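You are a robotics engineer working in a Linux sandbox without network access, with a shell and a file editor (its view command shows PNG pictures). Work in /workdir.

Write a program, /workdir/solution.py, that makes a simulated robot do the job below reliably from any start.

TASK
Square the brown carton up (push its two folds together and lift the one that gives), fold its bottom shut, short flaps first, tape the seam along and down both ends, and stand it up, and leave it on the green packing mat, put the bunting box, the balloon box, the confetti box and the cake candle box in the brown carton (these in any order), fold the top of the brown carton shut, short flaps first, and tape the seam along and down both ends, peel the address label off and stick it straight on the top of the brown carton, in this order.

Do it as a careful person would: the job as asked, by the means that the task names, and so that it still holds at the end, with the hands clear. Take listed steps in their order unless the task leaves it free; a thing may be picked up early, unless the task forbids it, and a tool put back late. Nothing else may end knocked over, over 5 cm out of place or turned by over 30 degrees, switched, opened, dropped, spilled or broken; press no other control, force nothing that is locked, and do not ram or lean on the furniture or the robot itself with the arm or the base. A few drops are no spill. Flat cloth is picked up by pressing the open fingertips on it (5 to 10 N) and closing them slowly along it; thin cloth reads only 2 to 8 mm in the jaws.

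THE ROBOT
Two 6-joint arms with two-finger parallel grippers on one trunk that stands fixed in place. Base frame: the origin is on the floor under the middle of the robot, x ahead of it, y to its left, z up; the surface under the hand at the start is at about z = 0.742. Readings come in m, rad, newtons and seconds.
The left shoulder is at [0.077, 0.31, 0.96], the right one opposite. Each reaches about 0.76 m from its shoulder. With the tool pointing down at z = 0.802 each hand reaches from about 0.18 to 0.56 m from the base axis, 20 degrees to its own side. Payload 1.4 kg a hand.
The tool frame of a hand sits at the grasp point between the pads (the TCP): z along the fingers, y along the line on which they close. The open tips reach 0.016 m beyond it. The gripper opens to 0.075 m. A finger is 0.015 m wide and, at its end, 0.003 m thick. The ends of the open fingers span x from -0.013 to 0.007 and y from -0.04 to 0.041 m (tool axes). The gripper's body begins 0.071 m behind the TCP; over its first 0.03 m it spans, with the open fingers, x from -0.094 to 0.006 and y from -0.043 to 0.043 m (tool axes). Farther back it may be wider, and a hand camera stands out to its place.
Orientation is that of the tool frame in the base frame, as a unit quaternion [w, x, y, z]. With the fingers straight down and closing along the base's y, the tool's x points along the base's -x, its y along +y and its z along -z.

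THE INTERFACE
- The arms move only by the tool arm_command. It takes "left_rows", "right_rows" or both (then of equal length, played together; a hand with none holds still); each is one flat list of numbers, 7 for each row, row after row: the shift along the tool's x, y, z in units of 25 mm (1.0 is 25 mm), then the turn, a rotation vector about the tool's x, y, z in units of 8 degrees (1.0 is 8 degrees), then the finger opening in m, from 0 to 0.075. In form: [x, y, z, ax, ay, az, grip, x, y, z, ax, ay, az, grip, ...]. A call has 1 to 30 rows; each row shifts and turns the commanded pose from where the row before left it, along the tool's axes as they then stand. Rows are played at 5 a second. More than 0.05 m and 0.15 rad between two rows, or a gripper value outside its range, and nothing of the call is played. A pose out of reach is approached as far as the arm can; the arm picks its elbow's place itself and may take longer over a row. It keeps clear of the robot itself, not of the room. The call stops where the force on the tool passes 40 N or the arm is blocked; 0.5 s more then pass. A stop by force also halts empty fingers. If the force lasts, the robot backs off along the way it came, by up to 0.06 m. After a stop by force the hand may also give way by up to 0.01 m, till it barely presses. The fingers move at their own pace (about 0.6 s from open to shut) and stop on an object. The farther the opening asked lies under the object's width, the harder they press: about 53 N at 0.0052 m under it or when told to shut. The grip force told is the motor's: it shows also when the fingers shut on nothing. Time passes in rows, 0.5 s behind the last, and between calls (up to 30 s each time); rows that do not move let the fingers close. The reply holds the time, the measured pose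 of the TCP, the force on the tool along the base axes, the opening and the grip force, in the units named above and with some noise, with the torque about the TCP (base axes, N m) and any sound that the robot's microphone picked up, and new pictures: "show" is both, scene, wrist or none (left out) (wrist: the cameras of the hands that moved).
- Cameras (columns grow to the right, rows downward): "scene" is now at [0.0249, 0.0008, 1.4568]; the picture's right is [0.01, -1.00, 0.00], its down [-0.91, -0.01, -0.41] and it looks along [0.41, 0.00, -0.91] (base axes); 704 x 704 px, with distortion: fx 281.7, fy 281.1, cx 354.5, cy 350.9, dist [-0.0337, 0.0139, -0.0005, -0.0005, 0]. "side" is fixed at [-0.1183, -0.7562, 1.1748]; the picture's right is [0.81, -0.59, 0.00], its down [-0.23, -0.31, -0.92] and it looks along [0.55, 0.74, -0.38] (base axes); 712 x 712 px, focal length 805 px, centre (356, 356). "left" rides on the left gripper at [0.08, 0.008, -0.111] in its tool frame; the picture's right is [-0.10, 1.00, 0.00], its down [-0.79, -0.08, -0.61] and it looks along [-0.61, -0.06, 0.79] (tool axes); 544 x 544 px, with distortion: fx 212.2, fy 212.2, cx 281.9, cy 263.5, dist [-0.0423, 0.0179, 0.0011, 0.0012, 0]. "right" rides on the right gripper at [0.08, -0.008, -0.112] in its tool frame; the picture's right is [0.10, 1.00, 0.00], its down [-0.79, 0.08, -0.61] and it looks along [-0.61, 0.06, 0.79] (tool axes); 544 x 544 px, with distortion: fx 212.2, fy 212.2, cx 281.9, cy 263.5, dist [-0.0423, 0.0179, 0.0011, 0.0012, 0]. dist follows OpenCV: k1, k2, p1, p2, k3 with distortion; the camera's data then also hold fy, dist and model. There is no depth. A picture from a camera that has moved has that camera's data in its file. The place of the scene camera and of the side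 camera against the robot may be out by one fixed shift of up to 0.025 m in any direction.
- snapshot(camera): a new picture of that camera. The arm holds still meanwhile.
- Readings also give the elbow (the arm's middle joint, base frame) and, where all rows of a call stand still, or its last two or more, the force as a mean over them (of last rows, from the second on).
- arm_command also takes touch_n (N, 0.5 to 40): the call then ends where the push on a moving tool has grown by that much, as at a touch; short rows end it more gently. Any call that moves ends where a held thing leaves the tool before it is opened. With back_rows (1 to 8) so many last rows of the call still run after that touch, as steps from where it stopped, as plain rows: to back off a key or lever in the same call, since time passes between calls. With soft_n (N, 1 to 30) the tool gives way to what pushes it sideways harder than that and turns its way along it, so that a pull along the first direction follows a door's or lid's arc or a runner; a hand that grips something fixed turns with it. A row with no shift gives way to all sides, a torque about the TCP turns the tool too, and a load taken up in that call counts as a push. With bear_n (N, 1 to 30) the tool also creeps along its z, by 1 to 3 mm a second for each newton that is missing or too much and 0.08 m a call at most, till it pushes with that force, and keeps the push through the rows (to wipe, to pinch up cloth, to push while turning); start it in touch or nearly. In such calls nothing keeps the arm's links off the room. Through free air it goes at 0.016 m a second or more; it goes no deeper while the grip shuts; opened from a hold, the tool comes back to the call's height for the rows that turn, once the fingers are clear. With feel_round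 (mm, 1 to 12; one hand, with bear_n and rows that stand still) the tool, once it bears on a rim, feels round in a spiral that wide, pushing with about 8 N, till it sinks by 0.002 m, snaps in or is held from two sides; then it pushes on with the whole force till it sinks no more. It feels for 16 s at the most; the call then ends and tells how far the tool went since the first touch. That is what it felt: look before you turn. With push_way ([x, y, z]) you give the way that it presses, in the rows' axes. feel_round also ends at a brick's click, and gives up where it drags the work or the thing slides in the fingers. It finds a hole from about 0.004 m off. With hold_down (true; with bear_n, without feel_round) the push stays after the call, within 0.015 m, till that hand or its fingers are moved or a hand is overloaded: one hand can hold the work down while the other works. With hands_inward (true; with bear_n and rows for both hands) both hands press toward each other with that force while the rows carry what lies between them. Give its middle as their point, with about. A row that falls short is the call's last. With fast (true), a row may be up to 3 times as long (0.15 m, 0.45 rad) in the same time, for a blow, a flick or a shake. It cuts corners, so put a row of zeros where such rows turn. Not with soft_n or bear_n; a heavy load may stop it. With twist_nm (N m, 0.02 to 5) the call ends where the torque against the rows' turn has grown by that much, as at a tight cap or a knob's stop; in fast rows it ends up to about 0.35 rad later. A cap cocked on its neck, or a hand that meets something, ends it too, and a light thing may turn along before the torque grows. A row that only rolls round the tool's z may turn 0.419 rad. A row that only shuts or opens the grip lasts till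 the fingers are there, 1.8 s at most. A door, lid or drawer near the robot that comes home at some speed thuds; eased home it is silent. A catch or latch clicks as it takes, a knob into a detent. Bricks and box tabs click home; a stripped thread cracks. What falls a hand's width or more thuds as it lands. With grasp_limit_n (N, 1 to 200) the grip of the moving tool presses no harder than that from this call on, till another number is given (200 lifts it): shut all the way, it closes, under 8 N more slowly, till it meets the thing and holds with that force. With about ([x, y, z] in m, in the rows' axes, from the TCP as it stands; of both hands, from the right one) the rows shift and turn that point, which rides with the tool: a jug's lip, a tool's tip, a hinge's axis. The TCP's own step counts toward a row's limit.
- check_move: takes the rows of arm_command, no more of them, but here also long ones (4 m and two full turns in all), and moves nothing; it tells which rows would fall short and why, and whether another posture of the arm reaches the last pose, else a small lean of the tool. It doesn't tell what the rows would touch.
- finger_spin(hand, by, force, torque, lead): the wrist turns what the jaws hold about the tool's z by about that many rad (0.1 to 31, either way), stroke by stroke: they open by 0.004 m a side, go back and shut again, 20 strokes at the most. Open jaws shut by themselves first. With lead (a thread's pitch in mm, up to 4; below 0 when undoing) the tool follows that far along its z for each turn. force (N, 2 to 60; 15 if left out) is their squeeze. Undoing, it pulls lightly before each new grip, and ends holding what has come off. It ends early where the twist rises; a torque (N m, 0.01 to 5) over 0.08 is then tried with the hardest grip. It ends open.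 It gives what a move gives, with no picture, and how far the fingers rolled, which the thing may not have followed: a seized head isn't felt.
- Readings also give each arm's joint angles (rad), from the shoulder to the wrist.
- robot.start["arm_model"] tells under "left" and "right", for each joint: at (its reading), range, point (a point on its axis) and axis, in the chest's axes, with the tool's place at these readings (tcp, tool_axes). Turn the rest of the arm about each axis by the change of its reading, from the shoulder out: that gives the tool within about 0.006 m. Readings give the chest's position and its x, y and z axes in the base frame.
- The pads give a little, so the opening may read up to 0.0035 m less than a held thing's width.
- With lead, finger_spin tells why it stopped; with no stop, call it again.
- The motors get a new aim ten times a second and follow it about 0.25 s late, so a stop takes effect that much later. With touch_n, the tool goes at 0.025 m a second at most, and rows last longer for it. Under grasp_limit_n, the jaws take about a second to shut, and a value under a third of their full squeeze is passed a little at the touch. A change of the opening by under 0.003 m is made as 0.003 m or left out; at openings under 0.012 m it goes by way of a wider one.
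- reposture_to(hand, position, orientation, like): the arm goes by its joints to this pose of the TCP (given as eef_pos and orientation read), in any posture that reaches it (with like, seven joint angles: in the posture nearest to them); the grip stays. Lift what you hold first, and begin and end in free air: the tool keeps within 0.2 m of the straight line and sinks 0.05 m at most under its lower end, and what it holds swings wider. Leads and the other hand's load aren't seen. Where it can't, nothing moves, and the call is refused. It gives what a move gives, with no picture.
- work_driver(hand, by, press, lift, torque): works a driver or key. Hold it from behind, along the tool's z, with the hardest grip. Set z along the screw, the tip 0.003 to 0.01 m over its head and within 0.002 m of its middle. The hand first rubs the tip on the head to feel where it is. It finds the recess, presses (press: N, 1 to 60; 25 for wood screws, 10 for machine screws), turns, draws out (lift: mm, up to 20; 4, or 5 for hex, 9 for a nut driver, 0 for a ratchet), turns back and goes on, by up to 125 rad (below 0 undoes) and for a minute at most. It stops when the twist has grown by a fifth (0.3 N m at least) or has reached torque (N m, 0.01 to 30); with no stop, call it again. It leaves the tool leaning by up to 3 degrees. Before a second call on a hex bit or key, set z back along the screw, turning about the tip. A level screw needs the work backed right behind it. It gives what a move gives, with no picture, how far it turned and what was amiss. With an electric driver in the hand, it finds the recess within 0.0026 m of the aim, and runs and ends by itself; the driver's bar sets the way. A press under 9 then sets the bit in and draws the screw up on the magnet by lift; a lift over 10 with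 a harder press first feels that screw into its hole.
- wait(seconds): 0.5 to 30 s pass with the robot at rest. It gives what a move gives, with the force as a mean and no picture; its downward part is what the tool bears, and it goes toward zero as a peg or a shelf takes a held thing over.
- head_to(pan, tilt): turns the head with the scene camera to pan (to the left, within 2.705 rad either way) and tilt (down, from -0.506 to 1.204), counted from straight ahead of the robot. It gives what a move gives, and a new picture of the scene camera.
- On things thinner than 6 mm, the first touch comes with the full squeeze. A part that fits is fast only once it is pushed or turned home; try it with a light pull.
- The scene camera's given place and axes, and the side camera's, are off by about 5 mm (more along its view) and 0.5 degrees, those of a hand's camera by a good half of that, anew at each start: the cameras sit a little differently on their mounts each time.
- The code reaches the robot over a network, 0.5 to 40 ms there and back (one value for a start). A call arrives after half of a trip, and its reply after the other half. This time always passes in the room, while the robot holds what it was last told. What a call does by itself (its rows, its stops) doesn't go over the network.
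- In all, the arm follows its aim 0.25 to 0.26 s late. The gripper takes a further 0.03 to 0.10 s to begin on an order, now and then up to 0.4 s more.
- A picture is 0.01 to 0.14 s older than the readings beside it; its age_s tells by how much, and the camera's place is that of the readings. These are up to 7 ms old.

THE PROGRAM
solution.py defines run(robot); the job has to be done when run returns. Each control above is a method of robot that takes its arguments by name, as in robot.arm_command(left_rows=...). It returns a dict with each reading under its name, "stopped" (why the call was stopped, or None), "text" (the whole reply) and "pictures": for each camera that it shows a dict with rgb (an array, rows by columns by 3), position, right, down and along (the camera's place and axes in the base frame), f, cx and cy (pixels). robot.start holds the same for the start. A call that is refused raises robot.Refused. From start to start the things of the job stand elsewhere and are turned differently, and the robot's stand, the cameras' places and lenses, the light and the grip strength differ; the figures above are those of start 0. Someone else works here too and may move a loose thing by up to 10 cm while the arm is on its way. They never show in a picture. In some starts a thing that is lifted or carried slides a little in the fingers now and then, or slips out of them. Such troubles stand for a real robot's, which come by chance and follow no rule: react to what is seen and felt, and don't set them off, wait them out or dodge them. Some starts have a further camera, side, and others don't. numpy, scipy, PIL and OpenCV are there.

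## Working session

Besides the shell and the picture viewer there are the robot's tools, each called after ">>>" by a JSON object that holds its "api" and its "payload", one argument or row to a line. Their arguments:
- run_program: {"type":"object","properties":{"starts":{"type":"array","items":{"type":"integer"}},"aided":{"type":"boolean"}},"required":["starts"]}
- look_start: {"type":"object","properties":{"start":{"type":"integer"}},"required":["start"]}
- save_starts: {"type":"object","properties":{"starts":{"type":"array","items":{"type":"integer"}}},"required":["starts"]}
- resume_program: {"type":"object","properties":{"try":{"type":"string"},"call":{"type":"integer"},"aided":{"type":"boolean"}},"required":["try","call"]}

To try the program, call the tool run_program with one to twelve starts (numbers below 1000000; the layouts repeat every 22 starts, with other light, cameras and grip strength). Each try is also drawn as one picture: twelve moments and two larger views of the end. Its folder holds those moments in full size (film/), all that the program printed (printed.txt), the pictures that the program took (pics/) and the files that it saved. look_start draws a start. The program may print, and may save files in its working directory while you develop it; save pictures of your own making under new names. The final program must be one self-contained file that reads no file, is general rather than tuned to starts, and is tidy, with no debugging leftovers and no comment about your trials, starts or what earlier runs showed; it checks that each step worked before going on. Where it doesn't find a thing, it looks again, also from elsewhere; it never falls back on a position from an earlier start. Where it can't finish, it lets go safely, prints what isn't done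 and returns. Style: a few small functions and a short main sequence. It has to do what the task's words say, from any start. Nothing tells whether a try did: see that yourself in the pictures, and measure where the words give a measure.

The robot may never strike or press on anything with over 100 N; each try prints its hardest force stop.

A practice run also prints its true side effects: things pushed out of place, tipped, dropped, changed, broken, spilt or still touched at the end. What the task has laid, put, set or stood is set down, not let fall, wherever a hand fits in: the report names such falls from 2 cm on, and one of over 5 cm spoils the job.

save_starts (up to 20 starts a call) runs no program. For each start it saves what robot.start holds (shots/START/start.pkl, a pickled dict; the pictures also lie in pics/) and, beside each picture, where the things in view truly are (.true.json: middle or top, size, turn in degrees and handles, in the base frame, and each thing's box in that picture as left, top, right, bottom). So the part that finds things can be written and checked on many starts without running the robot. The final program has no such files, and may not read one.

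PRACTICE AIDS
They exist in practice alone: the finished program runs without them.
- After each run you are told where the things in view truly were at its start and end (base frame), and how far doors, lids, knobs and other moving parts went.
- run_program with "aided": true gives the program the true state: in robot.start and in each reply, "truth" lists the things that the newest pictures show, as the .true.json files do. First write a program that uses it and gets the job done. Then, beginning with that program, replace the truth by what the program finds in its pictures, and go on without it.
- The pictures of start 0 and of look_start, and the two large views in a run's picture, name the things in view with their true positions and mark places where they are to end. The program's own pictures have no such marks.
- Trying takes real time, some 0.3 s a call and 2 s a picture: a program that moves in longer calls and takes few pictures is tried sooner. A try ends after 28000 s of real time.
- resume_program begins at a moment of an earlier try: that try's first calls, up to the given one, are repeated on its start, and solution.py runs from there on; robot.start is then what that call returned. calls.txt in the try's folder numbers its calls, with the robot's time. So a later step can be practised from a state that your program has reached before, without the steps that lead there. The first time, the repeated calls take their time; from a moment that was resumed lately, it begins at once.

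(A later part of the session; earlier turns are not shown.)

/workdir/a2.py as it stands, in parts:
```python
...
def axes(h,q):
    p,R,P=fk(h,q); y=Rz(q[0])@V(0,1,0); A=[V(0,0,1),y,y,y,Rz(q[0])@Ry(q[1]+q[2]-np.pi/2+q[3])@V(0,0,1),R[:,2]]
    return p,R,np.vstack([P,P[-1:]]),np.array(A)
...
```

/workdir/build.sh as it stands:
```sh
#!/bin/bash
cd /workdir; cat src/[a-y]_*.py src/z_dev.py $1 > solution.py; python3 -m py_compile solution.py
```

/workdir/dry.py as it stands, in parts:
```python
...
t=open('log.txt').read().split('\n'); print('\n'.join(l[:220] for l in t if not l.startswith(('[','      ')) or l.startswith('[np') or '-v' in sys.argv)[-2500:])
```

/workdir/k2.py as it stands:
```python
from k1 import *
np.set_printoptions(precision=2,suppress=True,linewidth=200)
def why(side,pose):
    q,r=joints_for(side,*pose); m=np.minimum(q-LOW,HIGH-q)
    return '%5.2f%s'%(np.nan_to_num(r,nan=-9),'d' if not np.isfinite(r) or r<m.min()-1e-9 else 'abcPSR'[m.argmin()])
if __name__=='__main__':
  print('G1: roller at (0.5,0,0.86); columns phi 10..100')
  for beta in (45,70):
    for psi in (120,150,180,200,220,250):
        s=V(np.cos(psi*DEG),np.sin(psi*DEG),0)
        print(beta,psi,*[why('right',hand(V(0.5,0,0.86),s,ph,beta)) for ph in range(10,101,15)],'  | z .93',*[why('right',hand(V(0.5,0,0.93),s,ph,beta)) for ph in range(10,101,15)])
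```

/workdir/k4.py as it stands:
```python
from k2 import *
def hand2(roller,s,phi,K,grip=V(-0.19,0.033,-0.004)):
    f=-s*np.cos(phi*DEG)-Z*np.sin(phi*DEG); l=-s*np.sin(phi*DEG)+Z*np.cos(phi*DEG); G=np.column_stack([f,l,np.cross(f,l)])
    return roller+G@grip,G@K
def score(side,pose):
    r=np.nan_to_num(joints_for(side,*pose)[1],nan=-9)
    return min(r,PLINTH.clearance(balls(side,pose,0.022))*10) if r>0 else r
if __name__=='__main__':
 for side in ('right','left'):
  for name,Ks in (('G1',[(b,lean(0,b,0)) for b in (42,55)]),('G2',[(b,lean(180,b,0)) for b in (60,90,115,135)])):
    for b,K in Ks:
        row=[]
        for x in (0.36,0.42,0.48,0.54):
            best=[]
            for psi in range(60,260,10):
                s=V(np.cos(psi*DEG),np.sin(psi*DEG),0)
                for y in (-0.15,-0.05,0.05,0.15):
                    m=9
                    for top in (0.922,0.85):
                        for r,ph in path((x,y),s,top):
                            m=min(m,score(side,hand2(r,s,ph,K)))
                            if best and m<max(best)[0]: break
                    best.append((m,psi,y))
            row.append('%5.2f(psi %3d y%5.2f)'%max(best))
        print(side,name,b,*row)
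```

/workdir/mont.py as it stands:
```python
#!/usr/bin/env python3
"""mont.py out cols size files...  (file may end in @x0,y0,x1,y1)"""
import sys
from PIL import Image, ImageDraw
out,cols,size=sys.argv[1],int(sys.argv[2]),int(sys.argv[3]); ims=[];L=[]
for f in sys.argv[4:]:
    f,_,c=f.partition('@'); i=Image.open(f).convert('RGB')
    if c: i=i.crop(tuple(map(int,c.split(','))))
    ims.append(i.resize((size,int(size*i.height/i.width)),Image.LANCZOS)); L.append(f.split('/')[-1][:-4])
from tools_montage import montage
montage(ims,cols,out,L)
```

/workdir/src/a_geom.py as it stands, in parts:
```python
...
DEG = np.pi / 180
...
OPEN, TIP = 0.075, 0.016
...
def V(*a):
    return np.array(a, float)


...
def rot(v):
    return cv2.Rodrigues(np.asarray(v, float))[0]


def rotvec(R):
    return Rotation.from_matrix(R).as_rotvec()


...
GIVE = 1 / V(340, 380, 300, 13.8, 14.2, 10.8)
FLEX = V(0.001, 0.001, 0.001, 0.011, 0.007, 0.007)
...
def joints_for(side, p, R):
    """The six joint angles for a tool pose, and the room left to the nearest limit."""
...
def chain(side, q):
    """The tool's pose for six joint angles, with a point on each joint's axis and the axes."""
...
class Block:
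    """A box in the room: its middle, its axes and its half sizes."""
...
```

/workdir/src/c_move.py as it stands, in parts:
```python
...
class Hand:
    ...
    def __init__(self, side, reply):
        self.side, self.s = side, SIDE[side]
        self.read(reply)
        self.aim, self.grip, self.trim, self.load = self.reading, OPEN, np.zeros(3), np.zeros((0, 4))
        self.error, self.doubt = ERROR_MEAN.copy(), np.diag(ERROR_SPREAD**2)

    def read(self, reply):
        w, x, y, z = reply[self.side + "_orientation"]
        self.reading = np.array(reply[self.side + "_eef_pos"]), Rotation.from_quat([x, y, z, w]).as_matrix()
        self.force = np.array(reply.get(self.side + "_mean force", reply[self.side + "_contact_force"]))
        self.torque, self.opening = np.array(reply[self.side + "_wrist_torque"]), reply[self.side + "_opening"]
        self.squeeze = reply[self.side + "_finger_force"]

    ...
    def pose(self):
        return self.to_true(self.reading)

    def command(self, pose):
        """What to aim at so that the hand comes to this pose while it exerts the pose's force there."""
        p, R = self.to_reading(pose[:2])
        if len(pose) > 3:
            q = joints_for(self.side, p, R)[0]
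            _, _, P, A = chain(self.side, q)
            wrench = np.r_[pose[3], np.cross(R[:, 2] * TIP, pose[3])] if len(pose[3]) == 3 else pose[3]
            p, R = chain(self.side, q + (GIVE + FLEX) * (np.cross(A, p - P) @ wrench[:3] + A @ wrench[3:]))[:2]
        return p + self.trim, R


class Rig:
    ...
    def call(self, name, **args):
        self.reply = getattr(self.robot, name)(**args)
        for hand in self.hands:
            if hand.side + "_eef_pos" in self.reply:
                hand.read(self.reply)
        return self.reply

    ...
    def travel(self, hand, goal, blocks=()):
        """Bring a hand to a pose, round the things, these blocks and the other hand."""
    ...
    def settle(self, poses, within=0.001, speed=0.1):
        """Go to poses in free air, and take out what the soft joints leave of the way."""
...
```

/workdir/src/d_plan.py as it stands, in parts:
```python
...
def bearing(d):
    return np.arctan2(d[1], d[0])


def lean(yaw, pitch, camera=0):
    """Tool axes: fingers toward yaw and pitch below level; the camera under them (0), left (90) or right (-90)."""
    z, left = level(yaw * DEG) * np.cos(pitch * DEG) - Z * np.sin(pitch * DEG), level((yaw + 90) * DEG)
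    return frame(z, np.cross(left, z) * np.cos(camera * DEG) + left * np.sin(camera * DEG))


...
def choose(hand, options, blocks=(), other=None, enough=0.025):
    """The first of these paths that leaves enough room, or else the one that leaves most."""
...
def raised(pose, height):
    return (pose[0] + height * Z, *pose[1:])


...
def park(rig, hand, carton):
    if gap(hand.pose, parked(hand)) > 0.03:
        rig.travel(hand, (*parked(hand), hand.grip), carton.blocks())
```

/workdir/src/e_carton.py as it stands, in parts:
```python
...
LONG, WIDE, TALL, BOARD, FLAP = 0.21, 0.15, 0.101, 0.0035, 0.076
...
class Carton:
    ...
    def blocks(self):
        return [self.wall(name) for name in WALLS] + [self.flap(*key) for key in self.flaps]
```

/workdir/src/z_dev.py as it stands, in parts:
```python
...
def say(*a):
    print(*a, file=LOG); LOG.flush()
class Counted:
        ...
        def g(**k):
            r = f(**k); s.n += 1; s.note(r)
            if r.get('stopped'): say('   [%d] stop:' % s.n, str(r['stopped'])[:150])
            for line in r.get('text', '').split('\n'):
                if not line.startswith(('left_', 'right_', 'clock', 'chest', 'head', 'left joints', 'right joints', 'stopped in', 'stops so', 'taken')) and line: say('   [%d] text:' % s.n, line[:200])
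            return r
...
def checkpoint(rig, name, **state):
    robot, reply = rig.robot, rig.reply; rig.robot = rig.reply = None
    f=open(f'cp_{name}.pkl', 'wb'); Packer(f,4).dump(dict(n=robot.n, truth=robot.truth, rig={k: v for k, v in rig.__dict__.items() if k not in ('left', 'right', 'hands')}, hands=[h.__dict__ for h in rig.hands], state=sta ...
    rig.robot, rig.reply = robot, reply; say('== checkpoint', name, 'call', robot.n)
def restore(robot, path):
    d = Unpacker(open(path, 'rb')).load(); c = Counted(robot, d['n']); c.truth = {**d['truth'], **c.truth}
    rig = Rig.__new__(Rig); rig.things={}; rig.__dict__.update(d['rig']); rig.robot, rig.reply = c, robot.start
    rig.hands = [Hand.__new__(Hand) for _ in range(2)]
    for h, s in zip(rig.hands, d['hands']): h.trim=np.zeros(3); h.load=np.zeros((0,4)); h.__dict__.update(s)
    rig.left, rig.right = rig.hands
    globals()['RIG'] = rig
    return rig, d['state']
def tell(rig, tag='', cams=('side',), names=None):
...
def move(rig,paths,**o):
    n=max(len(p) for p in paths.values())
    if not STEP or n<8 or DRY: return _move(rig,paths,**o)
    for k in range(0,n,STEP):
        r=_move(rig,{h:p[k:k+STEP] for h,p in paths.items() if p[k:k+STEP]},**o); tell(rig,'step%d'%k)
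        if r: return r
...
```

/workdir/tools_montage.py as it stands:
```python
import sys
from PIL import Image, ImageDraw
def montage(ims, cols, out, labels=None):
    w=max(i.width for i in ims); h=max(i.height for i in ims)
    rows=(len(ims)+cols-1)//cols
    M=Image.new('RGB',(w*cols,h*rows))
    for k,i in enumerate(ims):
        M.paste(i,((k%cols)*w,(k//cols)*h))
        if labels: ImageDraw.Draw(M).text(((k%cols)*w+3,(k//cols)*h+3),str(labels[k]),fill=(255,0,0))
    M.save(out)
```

View /workdir/v/m1.png

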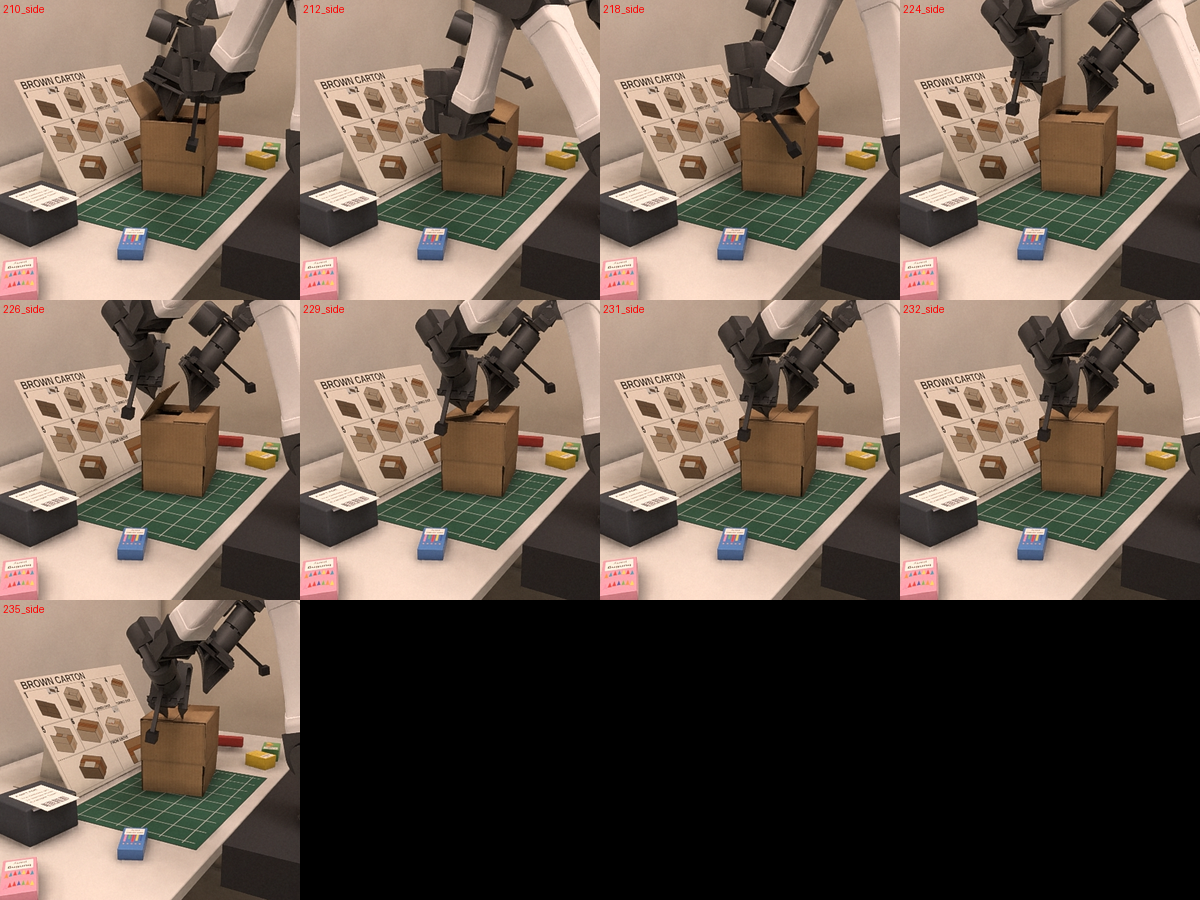

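```bash
cd /workdir && cat e10.py | cut -c1-260; cat k5.py | cut -c1-220; ls v | head -50; ls runs/023_start18/pics runs/024*/pics | head -60
```

```text
def gunpose(roller,s,phi,K,grip):
    f=-s*np.cos(phi*DEG)-Z*np.sin(phi*DEG); l=-s*np.sin(phi*DEG)+Z*np.cos(phi*DEG); G=np.column_stack([f,l,np.cross(f,l)])
    return roller+G@grip,G@K
def experiment(robot):
    rig,st=restore(robot,'/workdir/runs/023_start18/cp_gun.pkl'); L,R=rig.hands; T=rig.robot.truth
    K=lean(0,71,0); grip=V(-0.217,0.033,-0.004); s=V(np.cos(112*DEG),np.sin(112*DEG),0); P=V(0.39,-0.04,0.752+0.012)
    g=lambda r,ph:gunpose(r,s,ph,K,grip); ph=16
    for r in (P+0.08*Z,P-0.02*Z,P+0.1*Y-0.02*Z): chk(R,g(r,ph))
    rig.swing({R:g(P+0.08*Z,ph)})
    def show(tag):
        rig.call('snapshot',camera='side'); t=rig.robot.now.get('red tape gun',{}); say(rig.robot.n,tag,R.pose[0],R.force,R.torque,t.get('centre'),t.get('yaw'),t.get('tilt'),[n for n in rig.robot.now if 'carton' not in n and 'box' not in n and 'gun' not in n a
    for dz in (0.015,):
        rig.move({R:[g(P-dz*Z,ph)]},speed=0.05,rest=2); show('press %.2f'%dz)
    for d in (0.03,0.08):
        rig.move({R:[g(P-dz*Z+d*Y,ph)]},speed=0.05,rest=2); show('drag %.2f'%d)
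    rig.move({R:[g(P+0.08*Z+0.08*Y,ph)]},speed=0.05,rest=2); show('lift'); rig.call('snapshot',camera='scene')
from k4 import *
for b in (70,80,90,100,110):
  K=lean(180,b,0)
  for x in (0.44,0.48,0.52):
    out=[]
    for psi in (90,100,110,120):
        s=V(np.cos(psi*DEG),np.sin(psi*DEG),0)
        row=[]
        for y in (-0.18,-0.12,-0.06,0.0):
            row.append(min(score('right',hand2(r,s,ph,K)) for top in (0.922,0.85) for r,ph in path((x,y),s,top)))
        out.append(' '.join('%5.2f'%v for v in row))
    print(b,x,' | '.join(out))
lay.png
m1.png
m2.png
top.png
runs/023_start18/pics:
039_right.json
039_right.png
042_right.json
042_right.png
044_side.json
044_side.png
045_scene.json
045_scene.png
046_right.json
046_right.png
048_left.json
048_left.png
052_side.json
052_side.png
053_scene.json
053_scene.png
054_right.json
054_right.png
056_left.json
056_left.png

runs/024_start18/pics:
044_right.json
044_right.png
046_side.json
046_side.png
047_scene.json
047_scene.png
049_left.json
049_left.png
052_left.json
052_left.png
056_side.json
056_side.png
057_scene.json
057_scene.png
059_left.json
059_left.png
062_left.json
062_left.png
```

```bash
cd /workdir && ./mont.py v/m1.png 3 520 runs/023_start18/pics/039_right.png runs/023_start18/pics/042_right.png runs/023_start18/pics/044_side.png runs/023_start18/pics/052_side.png runs/023_start18/pics/056_left.png runs/024_start18/pics/049_left.png; cat k4.py | cut -c1-240; cat e9.py | cut -c1-260
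```

```text
from k2 import *
def hand2(roller,s,phi,K,grip=V(-0.19,0.033,-0.004)):
    f=-s*np.cos(phi*DEG)-Z*np.sin(phi*DEG); l=-s*np.sin(phi*DEG)+Z*np.cos(phi*DEG); G=np.column_stack([f,l,np.cross(f,l)])
    return roller+G@grip,G@K
def score(side,pose):
    r=np.nan_to_num(joints_for(side,*pose)[1],nan=-9)
    return min(r,PLINTH.clearance(balls(side,pose,0.022))*10) if r>0 else r
if __name__=='__main__':
 for side in ('right','left'):
  for name,Ks in (('G1',[(b,lean(0,b,0)) for b in (42,55)]),('G2',[(b,lean(180,b,0)) for b in (60,90,115,135)])):
    for b,K in Ks:
        row=[]
        for x in (0.36,0.42,0.48,0.54):
            best=[]
            for psi in range(60,260,10):
                s=V(np.cos(psi*DEG),np.sin(psi*DEG),0)
                for y in (-0.15,-0.05,0.05,0.15):
                    m=9
                    for top in (0.922,0.85):
                        for r,ph in path((x,y),s,top):
                            m=min(m,score(side,hand2(r,s,ph,K)))
                            if best and m<max(best)[0]: break
                    best.append((m,psi,y))
            row.append('%5.2f(psi %3d y%5.2f)'%max(best))
        print(side,name,b,*row)
def experiment(robot):
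    rig=fresh(robot); L,R=rig.hands
    rig.swing({h:(V(0.16,0.56*h.s,1.0),rot(h.s*0.9*Z)@DOWN) for h in rig.hands})
    r=rig.call('snapshot',camera='scene'); shots=[r['pictures']['scene']]
    r=rig.call('head_to',pan=0.0,tilt=0.95); shots.append(r['pictures']['scene'])
    pickle.dump(dict(truth=rig.robot.truth,shots=shots),open('survey.pkl','wb'))
```

View /workdir/v/m1.png

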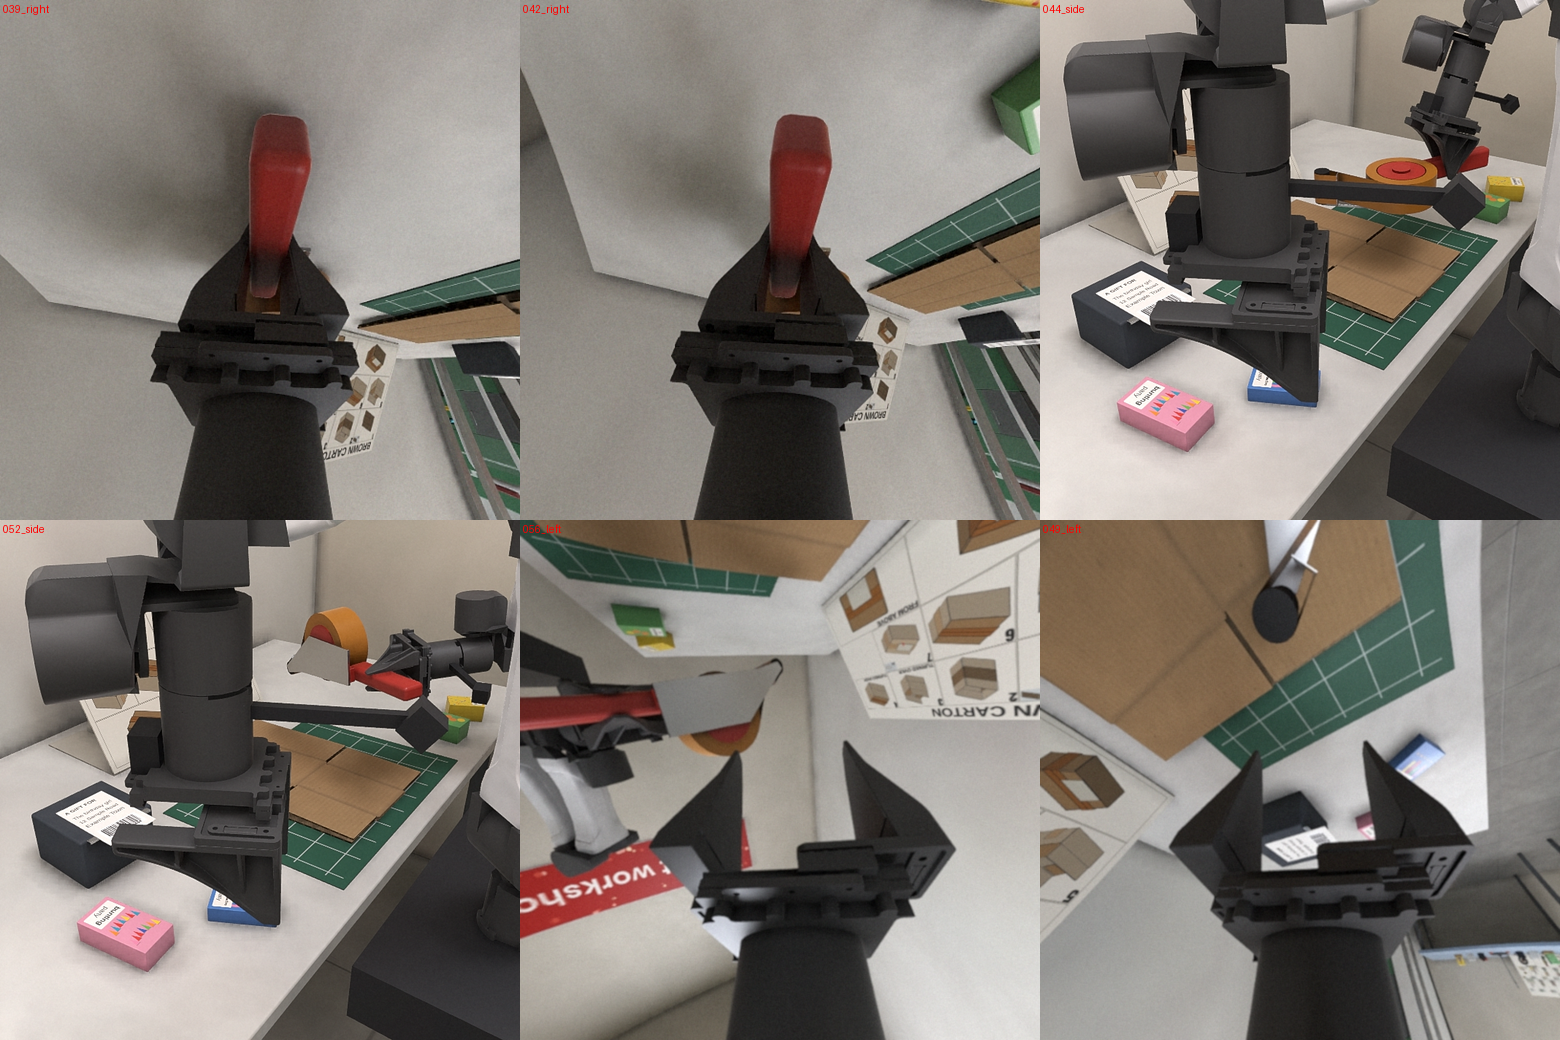

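```bash
cd /workdir && cat k2.py | cut -c1-240 | head -30; ./mont.py v/m1.png 3 480 runs/024_start18/pics/049_left.png@170,0,330,160 runs/024_start18/pics/052_left.png runs/024_start18/pics/059_left.png runs/024_start18/pics/062_left.png runs/024_start18/pics/056_side.png@330,80,712,460 runs/024_start18/pics/047_scene.png@250,100,560,410
```

```text
from k1 import *
np.set_printoptions(precision=2,suppress=True,linewidth=200)
def why(side,pose):
    q,r=joints_for(side,*pose); m=np.minimum(q-LOW,HIGH-q)
    return '%5.2f%s'%(np.nan_to_num(r,nan=-9),'d' if not np.isfinite(r) or r<m.min()-1e-9 else 'abcPSR'[m.argmin()])
if __name__=='__main__':
  print('G1: roller at (0.5,0,0.86); columns phi 10..100')
  for beta in (45,70):
    for psi in (120,150,180,200,220,250):
        s=V(np.cos(psi*DEG),np.sin(psi*DEG),0)
        print(beta,psi,*[why('right',hand(V(0.5,0,0.86),s,ph,beta)) for ph in range(10,101,15)],'  | z .93',*[why('right',hand(V(0.5,0,0.93),s,ph,beta)) for ph in range(10,101,15)])
```

View /workdir/v/m1.png

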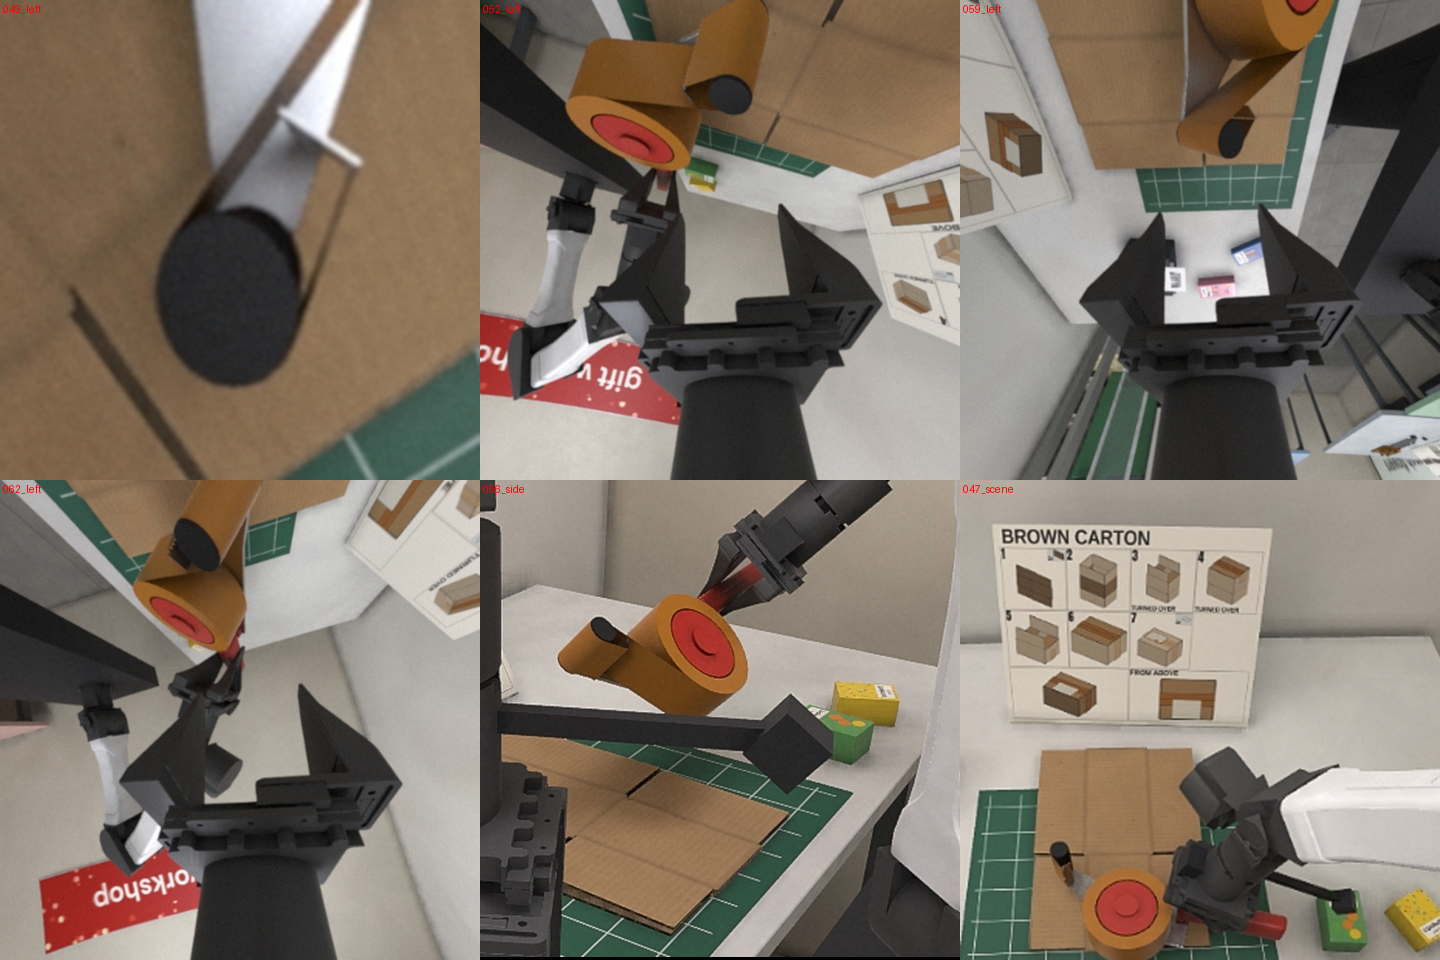

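```bash
cd /workdir && python3 - <<'E'
s=open('src/c_move.py').read()
s=s.replace('''        self.aim, self.grip, self.trim, self.load = self.reading, OPEN, np.zeros(3), np.zeros((0, 4))
''','''        self.aim, self.grip, self.trim = self.reading, OPEN, np.zeros(3)
        self.hold()
''')
s=s.replace('''    def read(self, reply):''','''    def hold(self, load=np.zeros((0, 4)), weight=0.0, centre=0 * Z):
        """Note what the hand holds: balls that fill it, its weight and its centre of gravity, in the tool's axes."""
        self.load, self.weight, self.centre = load, weight, centre

    def read(self, reply):''')
a=s.index('        if len(pose) > 3:'); b=s.index('        return p + self.trim, R')
s=s[:a]+'''        wrench = self.weight * np.r_[Z, np.cross(R @ self.centre, Z)]
        if len(pose) > 3:
            wrench += np.r_[pose[3], np.cross(R[:, 2] * TIP, pose[3])] if len(pose[3]) == 3 else pose[3]
        if wrench.any():
            q = joints_for(self.side, p, R)[0]
            _, _, P, A = chain(self.side, q)
            p, R = chain(self.side, q + (GIVE + FLEX) * (np.cross(A, p - P) @ wrench[:3] + A @ wrench[3:]))[:2]
'''+s[b:]
open('src/c_move.py','w').write(s)
s=open('src/z_dev.py').read()
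s=s.replace("h.load=np.zeros((0,4)); h.__dict__","h.hold(); h.__dict__")
open('src/z_dev.py','w').write(s)
open('src/j_gun.py','w').write('''

# ---------------------------------------------------------------- the tape gun

ROLLER, ROLLER_RADIUS, HANDLE, GUN_WEIGHT = V(0.1415, -0.0505, 0), 0.012, V(-0.045, -0.0175, -0.004), 3.9
GUN_CENTRE = V(0.02, -0.005, 0)
GUN = np.array([(f, -0.0175, 0, 0.019) for f in (-0.138, -0.11, -0.08, -0.05, -0.02)]
               + [(0.04 + 0.03 * np.cos(a), 0.008 + 0.03 * np.sin(a), 0, 0.029) for a in np.arange(8) * np.pi / 4]
               + [(f, l, z, 0.014) for f, l in ((0.1415, -0.0505), (0.115, -0.03)) for z in (-0.014, 0.014)])


def lying_gun(handle, yaw):
    R = rot(yaw * Z)
    return Block(handle - R @ HANDLE, R, V(0.1535, 0.0625, 0.029))


def take_gun(rig, blocks, facing, then=()):
    """Grip the lying gun's handle from above, the fingers' slope toward its nose (0) or its end (180)."""
    hand, gun = rig.right, rig.things.pop("gun")

    def ways():
        for pitch in (90, 80, 70, 60, 50) if facing == 0 else (90,):
            R = lean(facing, pitch)
            poses = [(g.p + g.R @ (HANDLE - 0.025 * X * (facing == 0)), g.R @ R, 0.05) for g in (gun, *then)]
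            yield [raised(poses[0], 0.06), *poses]

    path = choose(hand, ways(), [*rig.things.values(), *blocks])
    rig.travel(hand, path[0], [gun, *blocks])
    rig.settle({hand: raised(path[1], 0.045)}, within=0.002)
    rig.move({hand: path[1:2]}, speed=0.08, rest=1)
    rig.grip(hand, 0.0, grasp_limit_n=200)
    say('   gun grip', hand.opening)  # DEV
    p, R = path[1][:2]
    hand.hold(np.column_stack([(gun.p + GUN[:, :3] @ gun.R.T - p) @ R, GUN[:, 3]]), GUN_WEIGHT, (gun.p + gun.R @ GUN_CENTRE - p) @ R)
    return [(*pose[:2], 0.0) for pose in path[1:]], ((p - gun.p) @ gun.R, gun.R.T @ R)


def lay_gun(rig, pose, gun):
    hand = rig.right
    hand.hold()
    rig.move({hand: [pose]}, speed=0.04, rest=1)
    rig.grip(hand, 0.05)
    rig.move({hand: [raised((*pose[:2], 0.05), 0.06)]}, speed=0.1)
    rig.things["gun"] = gun


def turn_gun(rig, blocks, handle, yaw):
    """Lay the gun with its handle at this place and its nose toward yaw."""
    gun = rig.things["gun"]
    start, first = gun.p + gun.R @ HANDLE, bearing(gun.R[:, 0])
    steps = [lying_gun(start + (handle - start) * t, first + (yaw - first) * t) for t in np.linspace(0, 1, 7)]
    path, _ = take_gun(rig, blocks, 0, steps[1:])
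    rig.move({rig.right: [raised(pose, 0.012) for pose in path]}, speed=0.08, turn=0.5)
    lay_gun(rig, path[-1], steps[-1])


def gun_pose(grip, roller, s, rise, force=0 * Z):
    """The hand's pose that has the roller at a point and pressing with a force, and the handle leading along s and raised by rise degrees."""
    nose, left = -s * np.cos(rise * DEG) - Z * np.sin(rise * DEG), Z * np.cos(rise * DEG) - s * np.sin(rise * DEG)
    G = np.column_stack([nose, left, np.cross(nose, left)])
    p = roller + G @ (grip[0] - ROLLER)
    return p, G @ grip[1], 0.0, np.r_[force, np.cross(roller - p, force)]
''')
E
cat > e24.py <<'E'
def gun_seen(rig,grip,tag=''):
    rig.call('snapshot',camera='scene'); t=rig.robot.now.get('red tape gun'); R=rig.right
    if not t: return say(tag,'gun unseen')
    G=R.pose[1]@grip[1].T; say(tag,'gun model',R.pose[0]-G@grip[0],'true',{k:v for k,v in t.items() if k not in('name','box','size')},'F',R.force,R.torque,R.opening)
def experiment(robot):
    global STEP
    rig,st=restore(robot,'/workdir/runs/049_start7/cp_long.pkl'); L,R=rig.hands; c=st['c']; m=rig.mat
    say(list(rig.things))
    rig.things.pop('red tape gun',None)
    rig.things={k:b for k,b in rig.things.items() if b.half[0]<0.15 or k=='board'}
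    rig.things['gun']=g=Block(V(0.564,-0.331,0.769),rot(14*DEG*Z),V(0.1535,0.0625,0.029)); h=g.p+g.R@HANDLE
    turn_gun(rig,c.blocks(),V(0.47,-0.38,h[2]),-85*DEG)
    park(rig,R,c); rig.call('snapshot',camera='scene'); t=rig.robot.now.get('red tape gun'); say(t,rig.things['gun'].p)
    if t: rig.things['gun']=Block(t['centre'],rot(t['yaw']*DEG*Z),g.half)
    path,grip=take_gun(rig,c.blocks(),180)
    gun_seen(rig,grip,'gripped')
    rig.move({R:[raised(path[0],0.1)]},speed=0.08,rest=3); gun_seen(rig,grip,'lifted')
    s=c.seam; top=c.middle+(TALL/2+BOARD/2)*Z; edge=top-s*(LONG/2+BOARD)
    a=gun_pose(grip,edge-0.05*Z-0.04*s,s,90)
    rig.travel(R,a,c.blocks()); rig.move({R:[a]},rest=3); gun_seen(rig,grip,'ready'); say('wanted',a[0],R.pose[0],rotvec(R.pose[1]@a[1].T)/DEG); tell(rig)
    checkpoint(rig,'gun',c=c,grip=grip)
E
./build.sh e24.py && ./dry.py
```

```text
   choose right 0.040 [ 0.  0. -1.] [-0.97  -0.242 -0.   ] 
   gun grip 0.0
None [ 0.491 -0.423  0.769]
   choose right 0.047 [-0.  0. -1.] [ 0.087 -0.996 -0.   ] 
   gun grip 0.0
gripped gun unseen
lifted gun unseen
ready gun unseen
wanted [ 0.517 -0.224  1.057] [ 0.52  -0.223  1.082] [ 0.354 -5.282  0.032]
== checkpoint gun call 214
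```

>>> {"api": "resume_program", "payload": {
  "try": "049_start7",
  "call": 193,
  "aided": true
}}

```text
start 7: the program ran to its end; ended at 325 s after 21 calls; force stops 0; side effects: post carton back bottom is still touched; post carton front bottom is still touched; post gun is still touched; picture: runs/050_start7/film.png
truly, at the start (base frame, m): brown carton middle [0.454, 0.11, 0.744], turned -88.0 degrees; green packing mat top [0.435, 0.05, 0.742], turned -90.0 degrees; bunting box middle [0.458, 0.515, 0.755], turned 44.0 degrees; brown carton inside top [0.41, 0.109, 0.82], turned -88.0 degrees; balloon box middle [0.323, -0.36, 0.758], turned -169.0 degrees; confetti box middle [0.325, -0.263, 0.757], turned -109.0 degrees; cake candle box middle [0.379, 0.318, 0.751], turned 25.0 degrees; address label middle [0.562, 0.345, 0.816], turned -98.0 degrees; brown carton back bottom flap middle [0.37, -0.042, 0.753], turned to 0.0 degrees (shut 90.0, open 0.0); brown carton left bottom flap middle [0.369, 0.138, 0.75], turned to 0.0 degrees (shut 90.0, open 0.0); brown carton right bottom flap middle [0.374, -0.072, 0.746], turned to -0.0 degrees (shut 90.0, open 0.0); brown carton front bottom flap middle [0.366, 0.107, 0.744], turned to 0.0 degrees (shut 90.0, open 0.0); brown carton left wall middle [0.454, 0.14, 0.75], turned to 2.0 degrees (shut 90.0, open 0.0); brown carton back wall middle [0.459, -0.04, 0.753], turned to 178.0 degrees (shut 90.0, open 0.0); brown carton left top flap middle [0.539, 0.142, 0.75], turned to 0.0 degrees (shut 90.0, open 0.0); label feeder middle [0.588, 0.341, 0.777], turned -98.0 degrees
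truly, at the end (base frame, m): brown carton middle [0.392, -0.065, 0.868], turned -75.0 degrees; green packing mat top [0.435, 0.05, 0.742], turned -90.0 degrees; bunting box middle [0.458, 0.515, 0.755], turned 44.0 degrees; brown carton inside top [0.466, -0.046, 0.913], turned -75.0 degrees; balloon box middle [0.323, -0.36, 0.758], turned -169.0 degrees; confetti box middle [0.325, -0.263, 0.757], turned -109.0 degrees; cake candle box middle [0.379, 0.318, 0.751], turned 25.0 degrees; address label middle [0.562, 0.345, 0.816], turned -98.0 degrees; brown carton left bottom flap middle [0.448, 0.017, 0.915], turned to 90.0 degrees (shut 90.0, open 0.0); brown carton left wall middle [0.44, 0.054, 0.868], turned to 87.4 degrees (shut 90.0, open 0.0); red tape gun middle [0.516, -0.245, 1.011], turned 159.0 degrees; brown carton front bottom flap middle [0.429, -0.056, 0.919], turned to 90.3 degrees (shut 90.0, open 0.0); brown carton back bottom flap middle [0.505, -0.042, 0.919], turned to 90.3 degrees (shut 90.0, open 0.0); brown carton back wall middle [0.542, -0.033, 0.868], turned to 92.6 degrees (shut 90.0, open 0.0); brown carton left top flap middle [0.44, 0.054, 0.783], turned to -0.0 degrees (shut 90.0, open 0.0); brown carton right bottom flap middle [0.486, -0.115, 0.915], turned to 90.0 degrees (shut 90.0, open 0.0)
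truly, parts that move: brown carton back bottom flap turns from 90 (shut) to 0 (open) degrees: 0 at the start, -30.2 to 90.3 on the way, 90.3 at the end; brown carton left bottom flap turns from 90 (shut) to 0 (open) degrees: 0 at the start, 0 to 104.1 on the way, 90 at the end; brown carton right bottom flap turns from 90 (shut) to 0 (open) degrees: -0 at the start, -0 to 103.8 on the way, 90 at the end; brown carton front bottom flap turns from 90 (shut) to 0 (open) degrees: 0 at the start, -1.6 to 90.3 on the way, 90.3 at the end; brown carton left wall turns from 90 (shut) to 0 (open) degrees: 2 at the start, 2 to 88.2 on the way, 87.4 at the end; brown carton back wall turns from 90 (shut) to 0 (open) degrees: 178 at the start, 91.8 to 178 on the way, 92.6 at the end; brown carton left top flap turns from 90 (shut) to 0 (open) degrees: 0 at the start, 0 to 0 on the way, -0 at the end; brown carton front top flap turns from 90 (shut) to 0 (open) degrees: 0.8 at the start, -0.4 to 3.5 on the way, 3 at the end
```

```bash
cd /workdir && cat runs/050*/log.txt | cut -c1-420; ./mont.py v/m1.png 3 500 $(ls runs/050*/pics/*_scene.png | tail -4 | sed 's/$/@200,100,704,604/') $(ls runs/050*/pics/*_side.png | tail -1)
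```

```text
[0, 1, 2, 3, 4, 5, 'board']
   choose right 0.040 [ 0.  0. -1.] [-0.97  -0.242 -0.   ] 
   gun grip 0.0218
None [ 0.491 -0.423  0.769]
   choose right 0.047 [-0.  0. -1.] [ 0.087 -0.996 -0.   ] 
   gun grip 0.0218
gripped gun model [ 0.491 -0.424  0.769] true {'centre': [0.488, -0.422, 0.769], 'yaw': -86.0, 'tilt': 0, 'foot_top_z': [0.74, 0.798], 'handles': [[0.463, -0.33, 0.769]]} F [ 0.12 -0.17  1.79] [0.08 0.2  0.01] 0.0218
lifted gun model [ 0.492 -0.423  0.867] true {'centre': [0.489, -0.421, 0.865], 'yaw': -85.0, 'tilt': 1, 'foot_top_z': [0.834, 0.895], 'handles': [[0.465, -0.329, 0.866]]} F [ 0.38  0.02 -4.61] [ 0.3   0.12 -0.02] 0.0218
ready gun model [ 0.519 -0.244  1.013] true {'centre': [0.516, -0.245, 1.011], 'yaw': 159.0, 'tilt': 89, 'foot_top_z': [0.856, 1.166], 'handles': [[0.514, -0.229, 1.104]]} F [ 1.2   0.11 -3.98] [ 0.12  0.02 -0.01] 0.0218
wanted [ 0.517 -0.224  1.057] [ 0.518 -0.226  1.058] [0.13  0.093 0.099]
[214]  L [0.441 0.043 0.929] [-0. -0. 13.] R [ 0.518 -0.226  1.058] [ 1.  0. -4.] C [0.392, -0.065, 0.868] y-75.0 t90 bB=90 fB=90 lB=90 lwall=87 rB=90
== checkpoint gun call 214
```

View /workdir/v/m1.png

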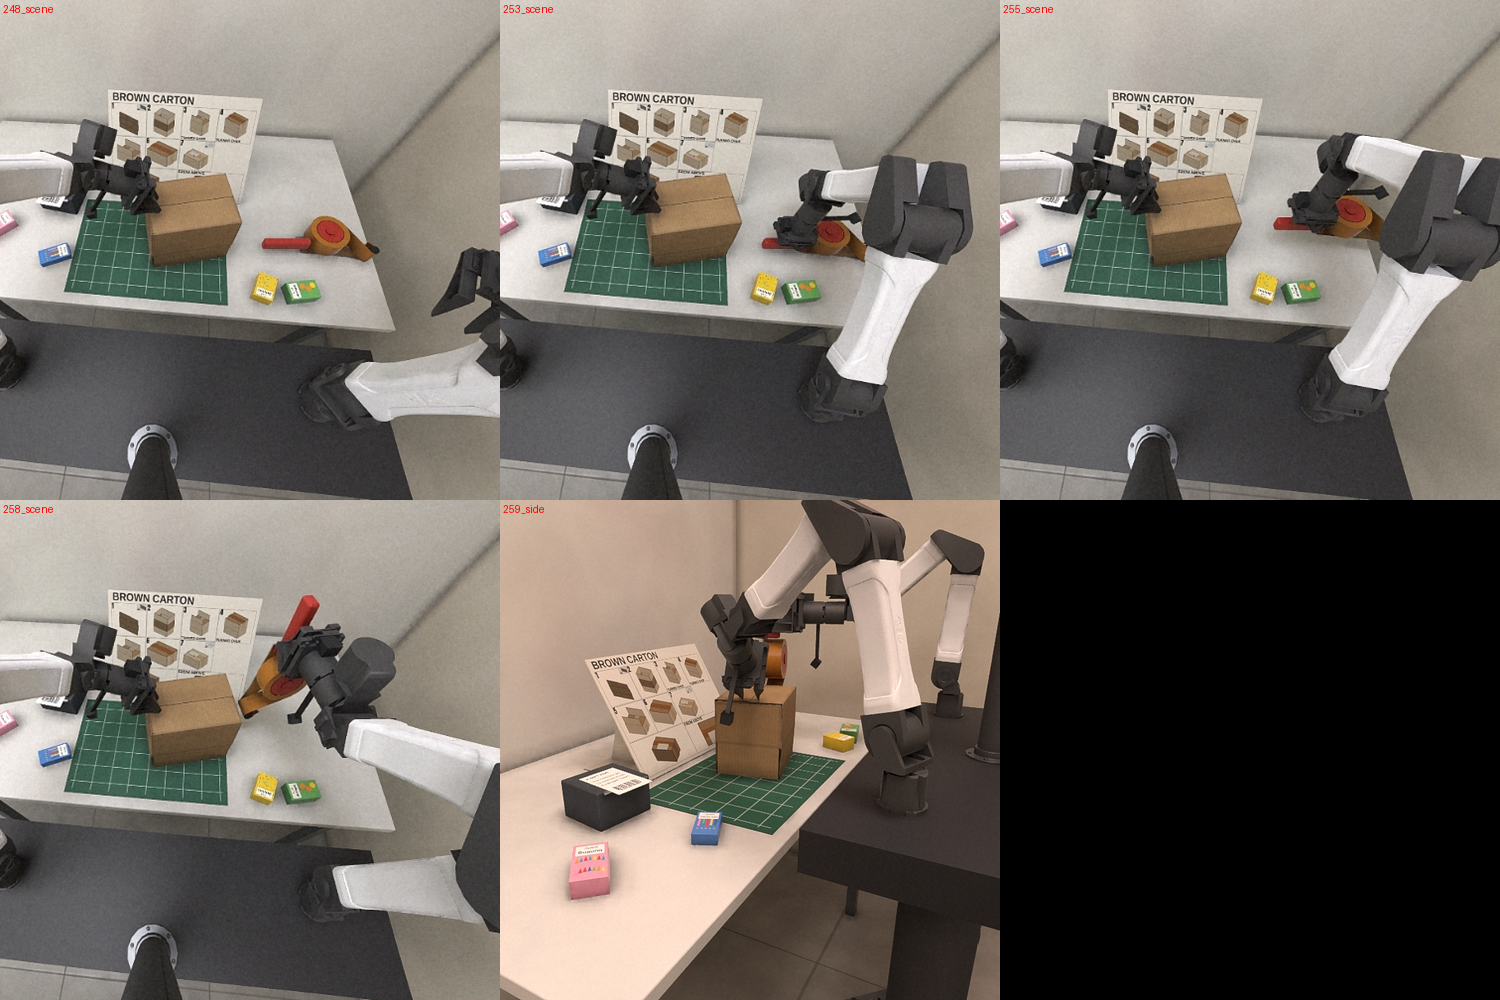

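```bash
cd /workdir && cat > e25.py <<'E'
def gun_seen(rig,grip,tag='',cams=('scene',)):
    tell(rig,tag,cams); t=rig.robot.now.get('red tape gun'); R=rig.right
    G=R.pose[1]@grip[1].T; c=R.pose[0]-G@grip[0]
    say('      roller',c+G@ROLLER,'rise %.0f'%(np.arcsin(-G[2,0])/DEG),'miss',t and V(*t['centre'])-c,'tq',R.torque,R.opening,[n for n in rig.robot.now if 'tape' in n and 'gun' not in n])
def experiment(robot):
    rig,st=restore(robot,'/workdir/runs/050_start7/cp_gun.pkl'); L,R=rig.hands; c=st['c']; grip=st['grip']
    s=c.seam; top=c.middle+(TALL/2+BOARD/2)*Z; edge=top-s*(LONG/2+BOARD); r=ROLLER_RADIUS; F=6
    g=lambda p,rise,f=0*Z: gun_pose(grip,p,s,rise,f)
    say('edge',edge)
    rig.move({R:[g(edge-0.05*Z-r*s,97),g(edge-0.05*Z-r*s,97,F*s)]},speed=0.04,rest=3); gun_seen(rig,grip,'press',('right','scene'))
    rig.move({R:[g(edge-r*s,92,F*s)]},speed=0.04,rest=1); gun_seen(rig,grip,'up',('right','scene'))
    arc=[g(edge+r*(Z*np.sin(a)-s*np.cos(a)),92-a/DEG*0.3,F*(s*np.cos(a)-Z*np.sin(a))) for a in np.linspace(0,90,5)[1:]*DEG]
    rig.move({R:arc},speed=0.04,rest=1); gun_seen(rig,grip,'corner',('right','scene'))
    rig.move({R:[g(edge+r*Z+0.06*s,55,-F*Z)]},speed=0.04,rest=1); gun_seen(rig,grip,'top',('right','scene'))
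    checkpoint(rig,'top',c=c,grip=grip)
E
./build.sh e25.py && ./dry.py
```

```text
edge [ 0.494 -0.154  0.92 ]
== checkpoint top call 226
```

>>> {"api": "resume_program", "payload": {
  "try": "050_start7",
  "call": 214,
  "aided": true
}}

```text
start 7: the program ran to its end; ended at 336 s after 12 calls; force stops 0; side effects: post carton back bottom is still touched; post carton front bottom is still touched; post gun is still touched; picture: runs/051_start7/film.png
truly, at the start (base frame, m): brown carton middle [0.454, 0.11, 0.744], turned -88.0 degrees; green packing mat top [0.435, 0.05, 0.742], turned -90.0 degrees; bunting box middle [0.458, 0.515, 0.755], turned 44.0 degrees; brown carton inside top [0.41, 0.109, 0.82], turned -88.0 degrees; balloon box middle [0.323, -0.36, 0.758], turned -169.0 degrees; confetti box middle [0.325, -0.263, 0.757], turned -109.0 degrees; cake candle box middle [0.379, 0.318, 0.751], turned 25.0 degrees; address label middle [0.562, 0.345, 0.816], turned -98.0 degrees; brown carton back bottom flap middle [0.37, -0.042, 0.753], turned to 0.0 degrees (shut 90.0, open 0.0); brown carton left bottom flap middle [0.369, 0.138, 0.75], turned to 0.0 degrees (shut 90.0, open 0.0); brown carton right bottom flap middle [0.374, -0.072, 0.746], turned to -0.0 degrees (shut 90.0, open 0.0); brown carton front bottom flap middle [0.366, 0.107, 0.744], turned to 0.0 degrees (shut 90.0, open 0.0); brown carton left wall middle [0.454, 0.14, 0.75], turned to 2.0 degrees (shut 90.0, open 0.0); brown carton back wall middle [0.459, -0.04, 0.753], turned to 178.0 degrees (shut 90.0, open 0.0); brown carton left top flap middle [0.539, 0.142, 0.75], turned to 0.0 degrees (shut 90.0, open 0.0); label feeder middle [0.588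, 0.341, 0.777], turned -98.0 degrees
truly, at the end (base frame, m): brown carton middle [0.39, -0.051, 0.879], turned -75.0 degrees; green packing mat top [0.435, 0.05, 0.742], turned -90.0 degrees; bunting box middle [0.458, 0.515, 0.755], turned 44.0 degrees; brown carton inside top [0.463, -0.026, 0.923], turned -75.0 degrees; balloon box middle [0.323, -0.36, 0.758], turned -169.0 degrees; confetti box middle [0.325, -0.263, 0.757], turned -109.0 degrees; cake candle box middle [0.379, 0.318, 0.751], turned 25.0 degrees; address label middle [0.562, 0.345, 0.816], turned -98.0 degrees; brown carton left bottom flap middle [0.445, 0.036, 0.918], turned to 90.0 degrees (shut 90.0, open 0.0); red tape gun middle [0.465, -0.091, 1.065], turned -87.0 degrees; brown carton left wall middle [0.438, 0.068, 0.867], turned to 87.4 degrees (shut 90.0, open 0.0); brown carton front bottom flap middle [0.425, -0.035, 0.929], turned to 90.3 degrees (shut 90.0, open 0.0); brown carton back bottom flap middle [0.502, -0.022, 0.929], turned to 90.0 degrees (shut 90.0, open 0.0); brown carton back wall middle [0.54, -0.018, 0.879], turned to 92.6 degrees (shut 90.0, open 0.0); brown carton left top flap middle [0.44, 0.059, 0.783], turned to -0.0 degrees (shut 90.0, open 0.0); brown carton front top flap middle [0.393, -0.06, 0.791], turned to 2.2 degrees (shut 90.0, open 0.0)
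truly, parts that move: brown carton back bottom flap turns from 90 (shut) to 0 (open) degrees: 0 at the start, 0 to 90.3 on the way, 90 at the end; brown carton left bottom flap turns from 90 (shut) to 0 (open) degrees: 0 at the start, 0 to 90 on the way, 90 at the end; brown carton right bottom flap turns from 90 (shut) to 0 (open) degrees: -0 at the start, -0 to 90 on the way, 90 at the end; brown carton front bottom flap turns from 90 (shut) to 0 (open) degrees: 0 at the start, 0 to 90.3 on the way, 90.3 at the end; brown carton left wall turns from 90 (shut) to 0 (open) degrees: 2 at the start, 2 to 87.4 on the way, 87.4 at the end; brown carton back wall turns from 90 (shut) to 0 (open) degrees: 178 at the start, 92.6 to 178 on the way, 92.6 at the end; brown carton left top flap turns from 90 (shut) to 0 (open) degrees: 0 at the start, 0 to 0 on the way, -0 at the end; brown carton right wall turns from 90 (shut) to 0 (open) degrees: 87.4 at the start, 87.4 to 87.4 on the way, 87.4 at the end
```

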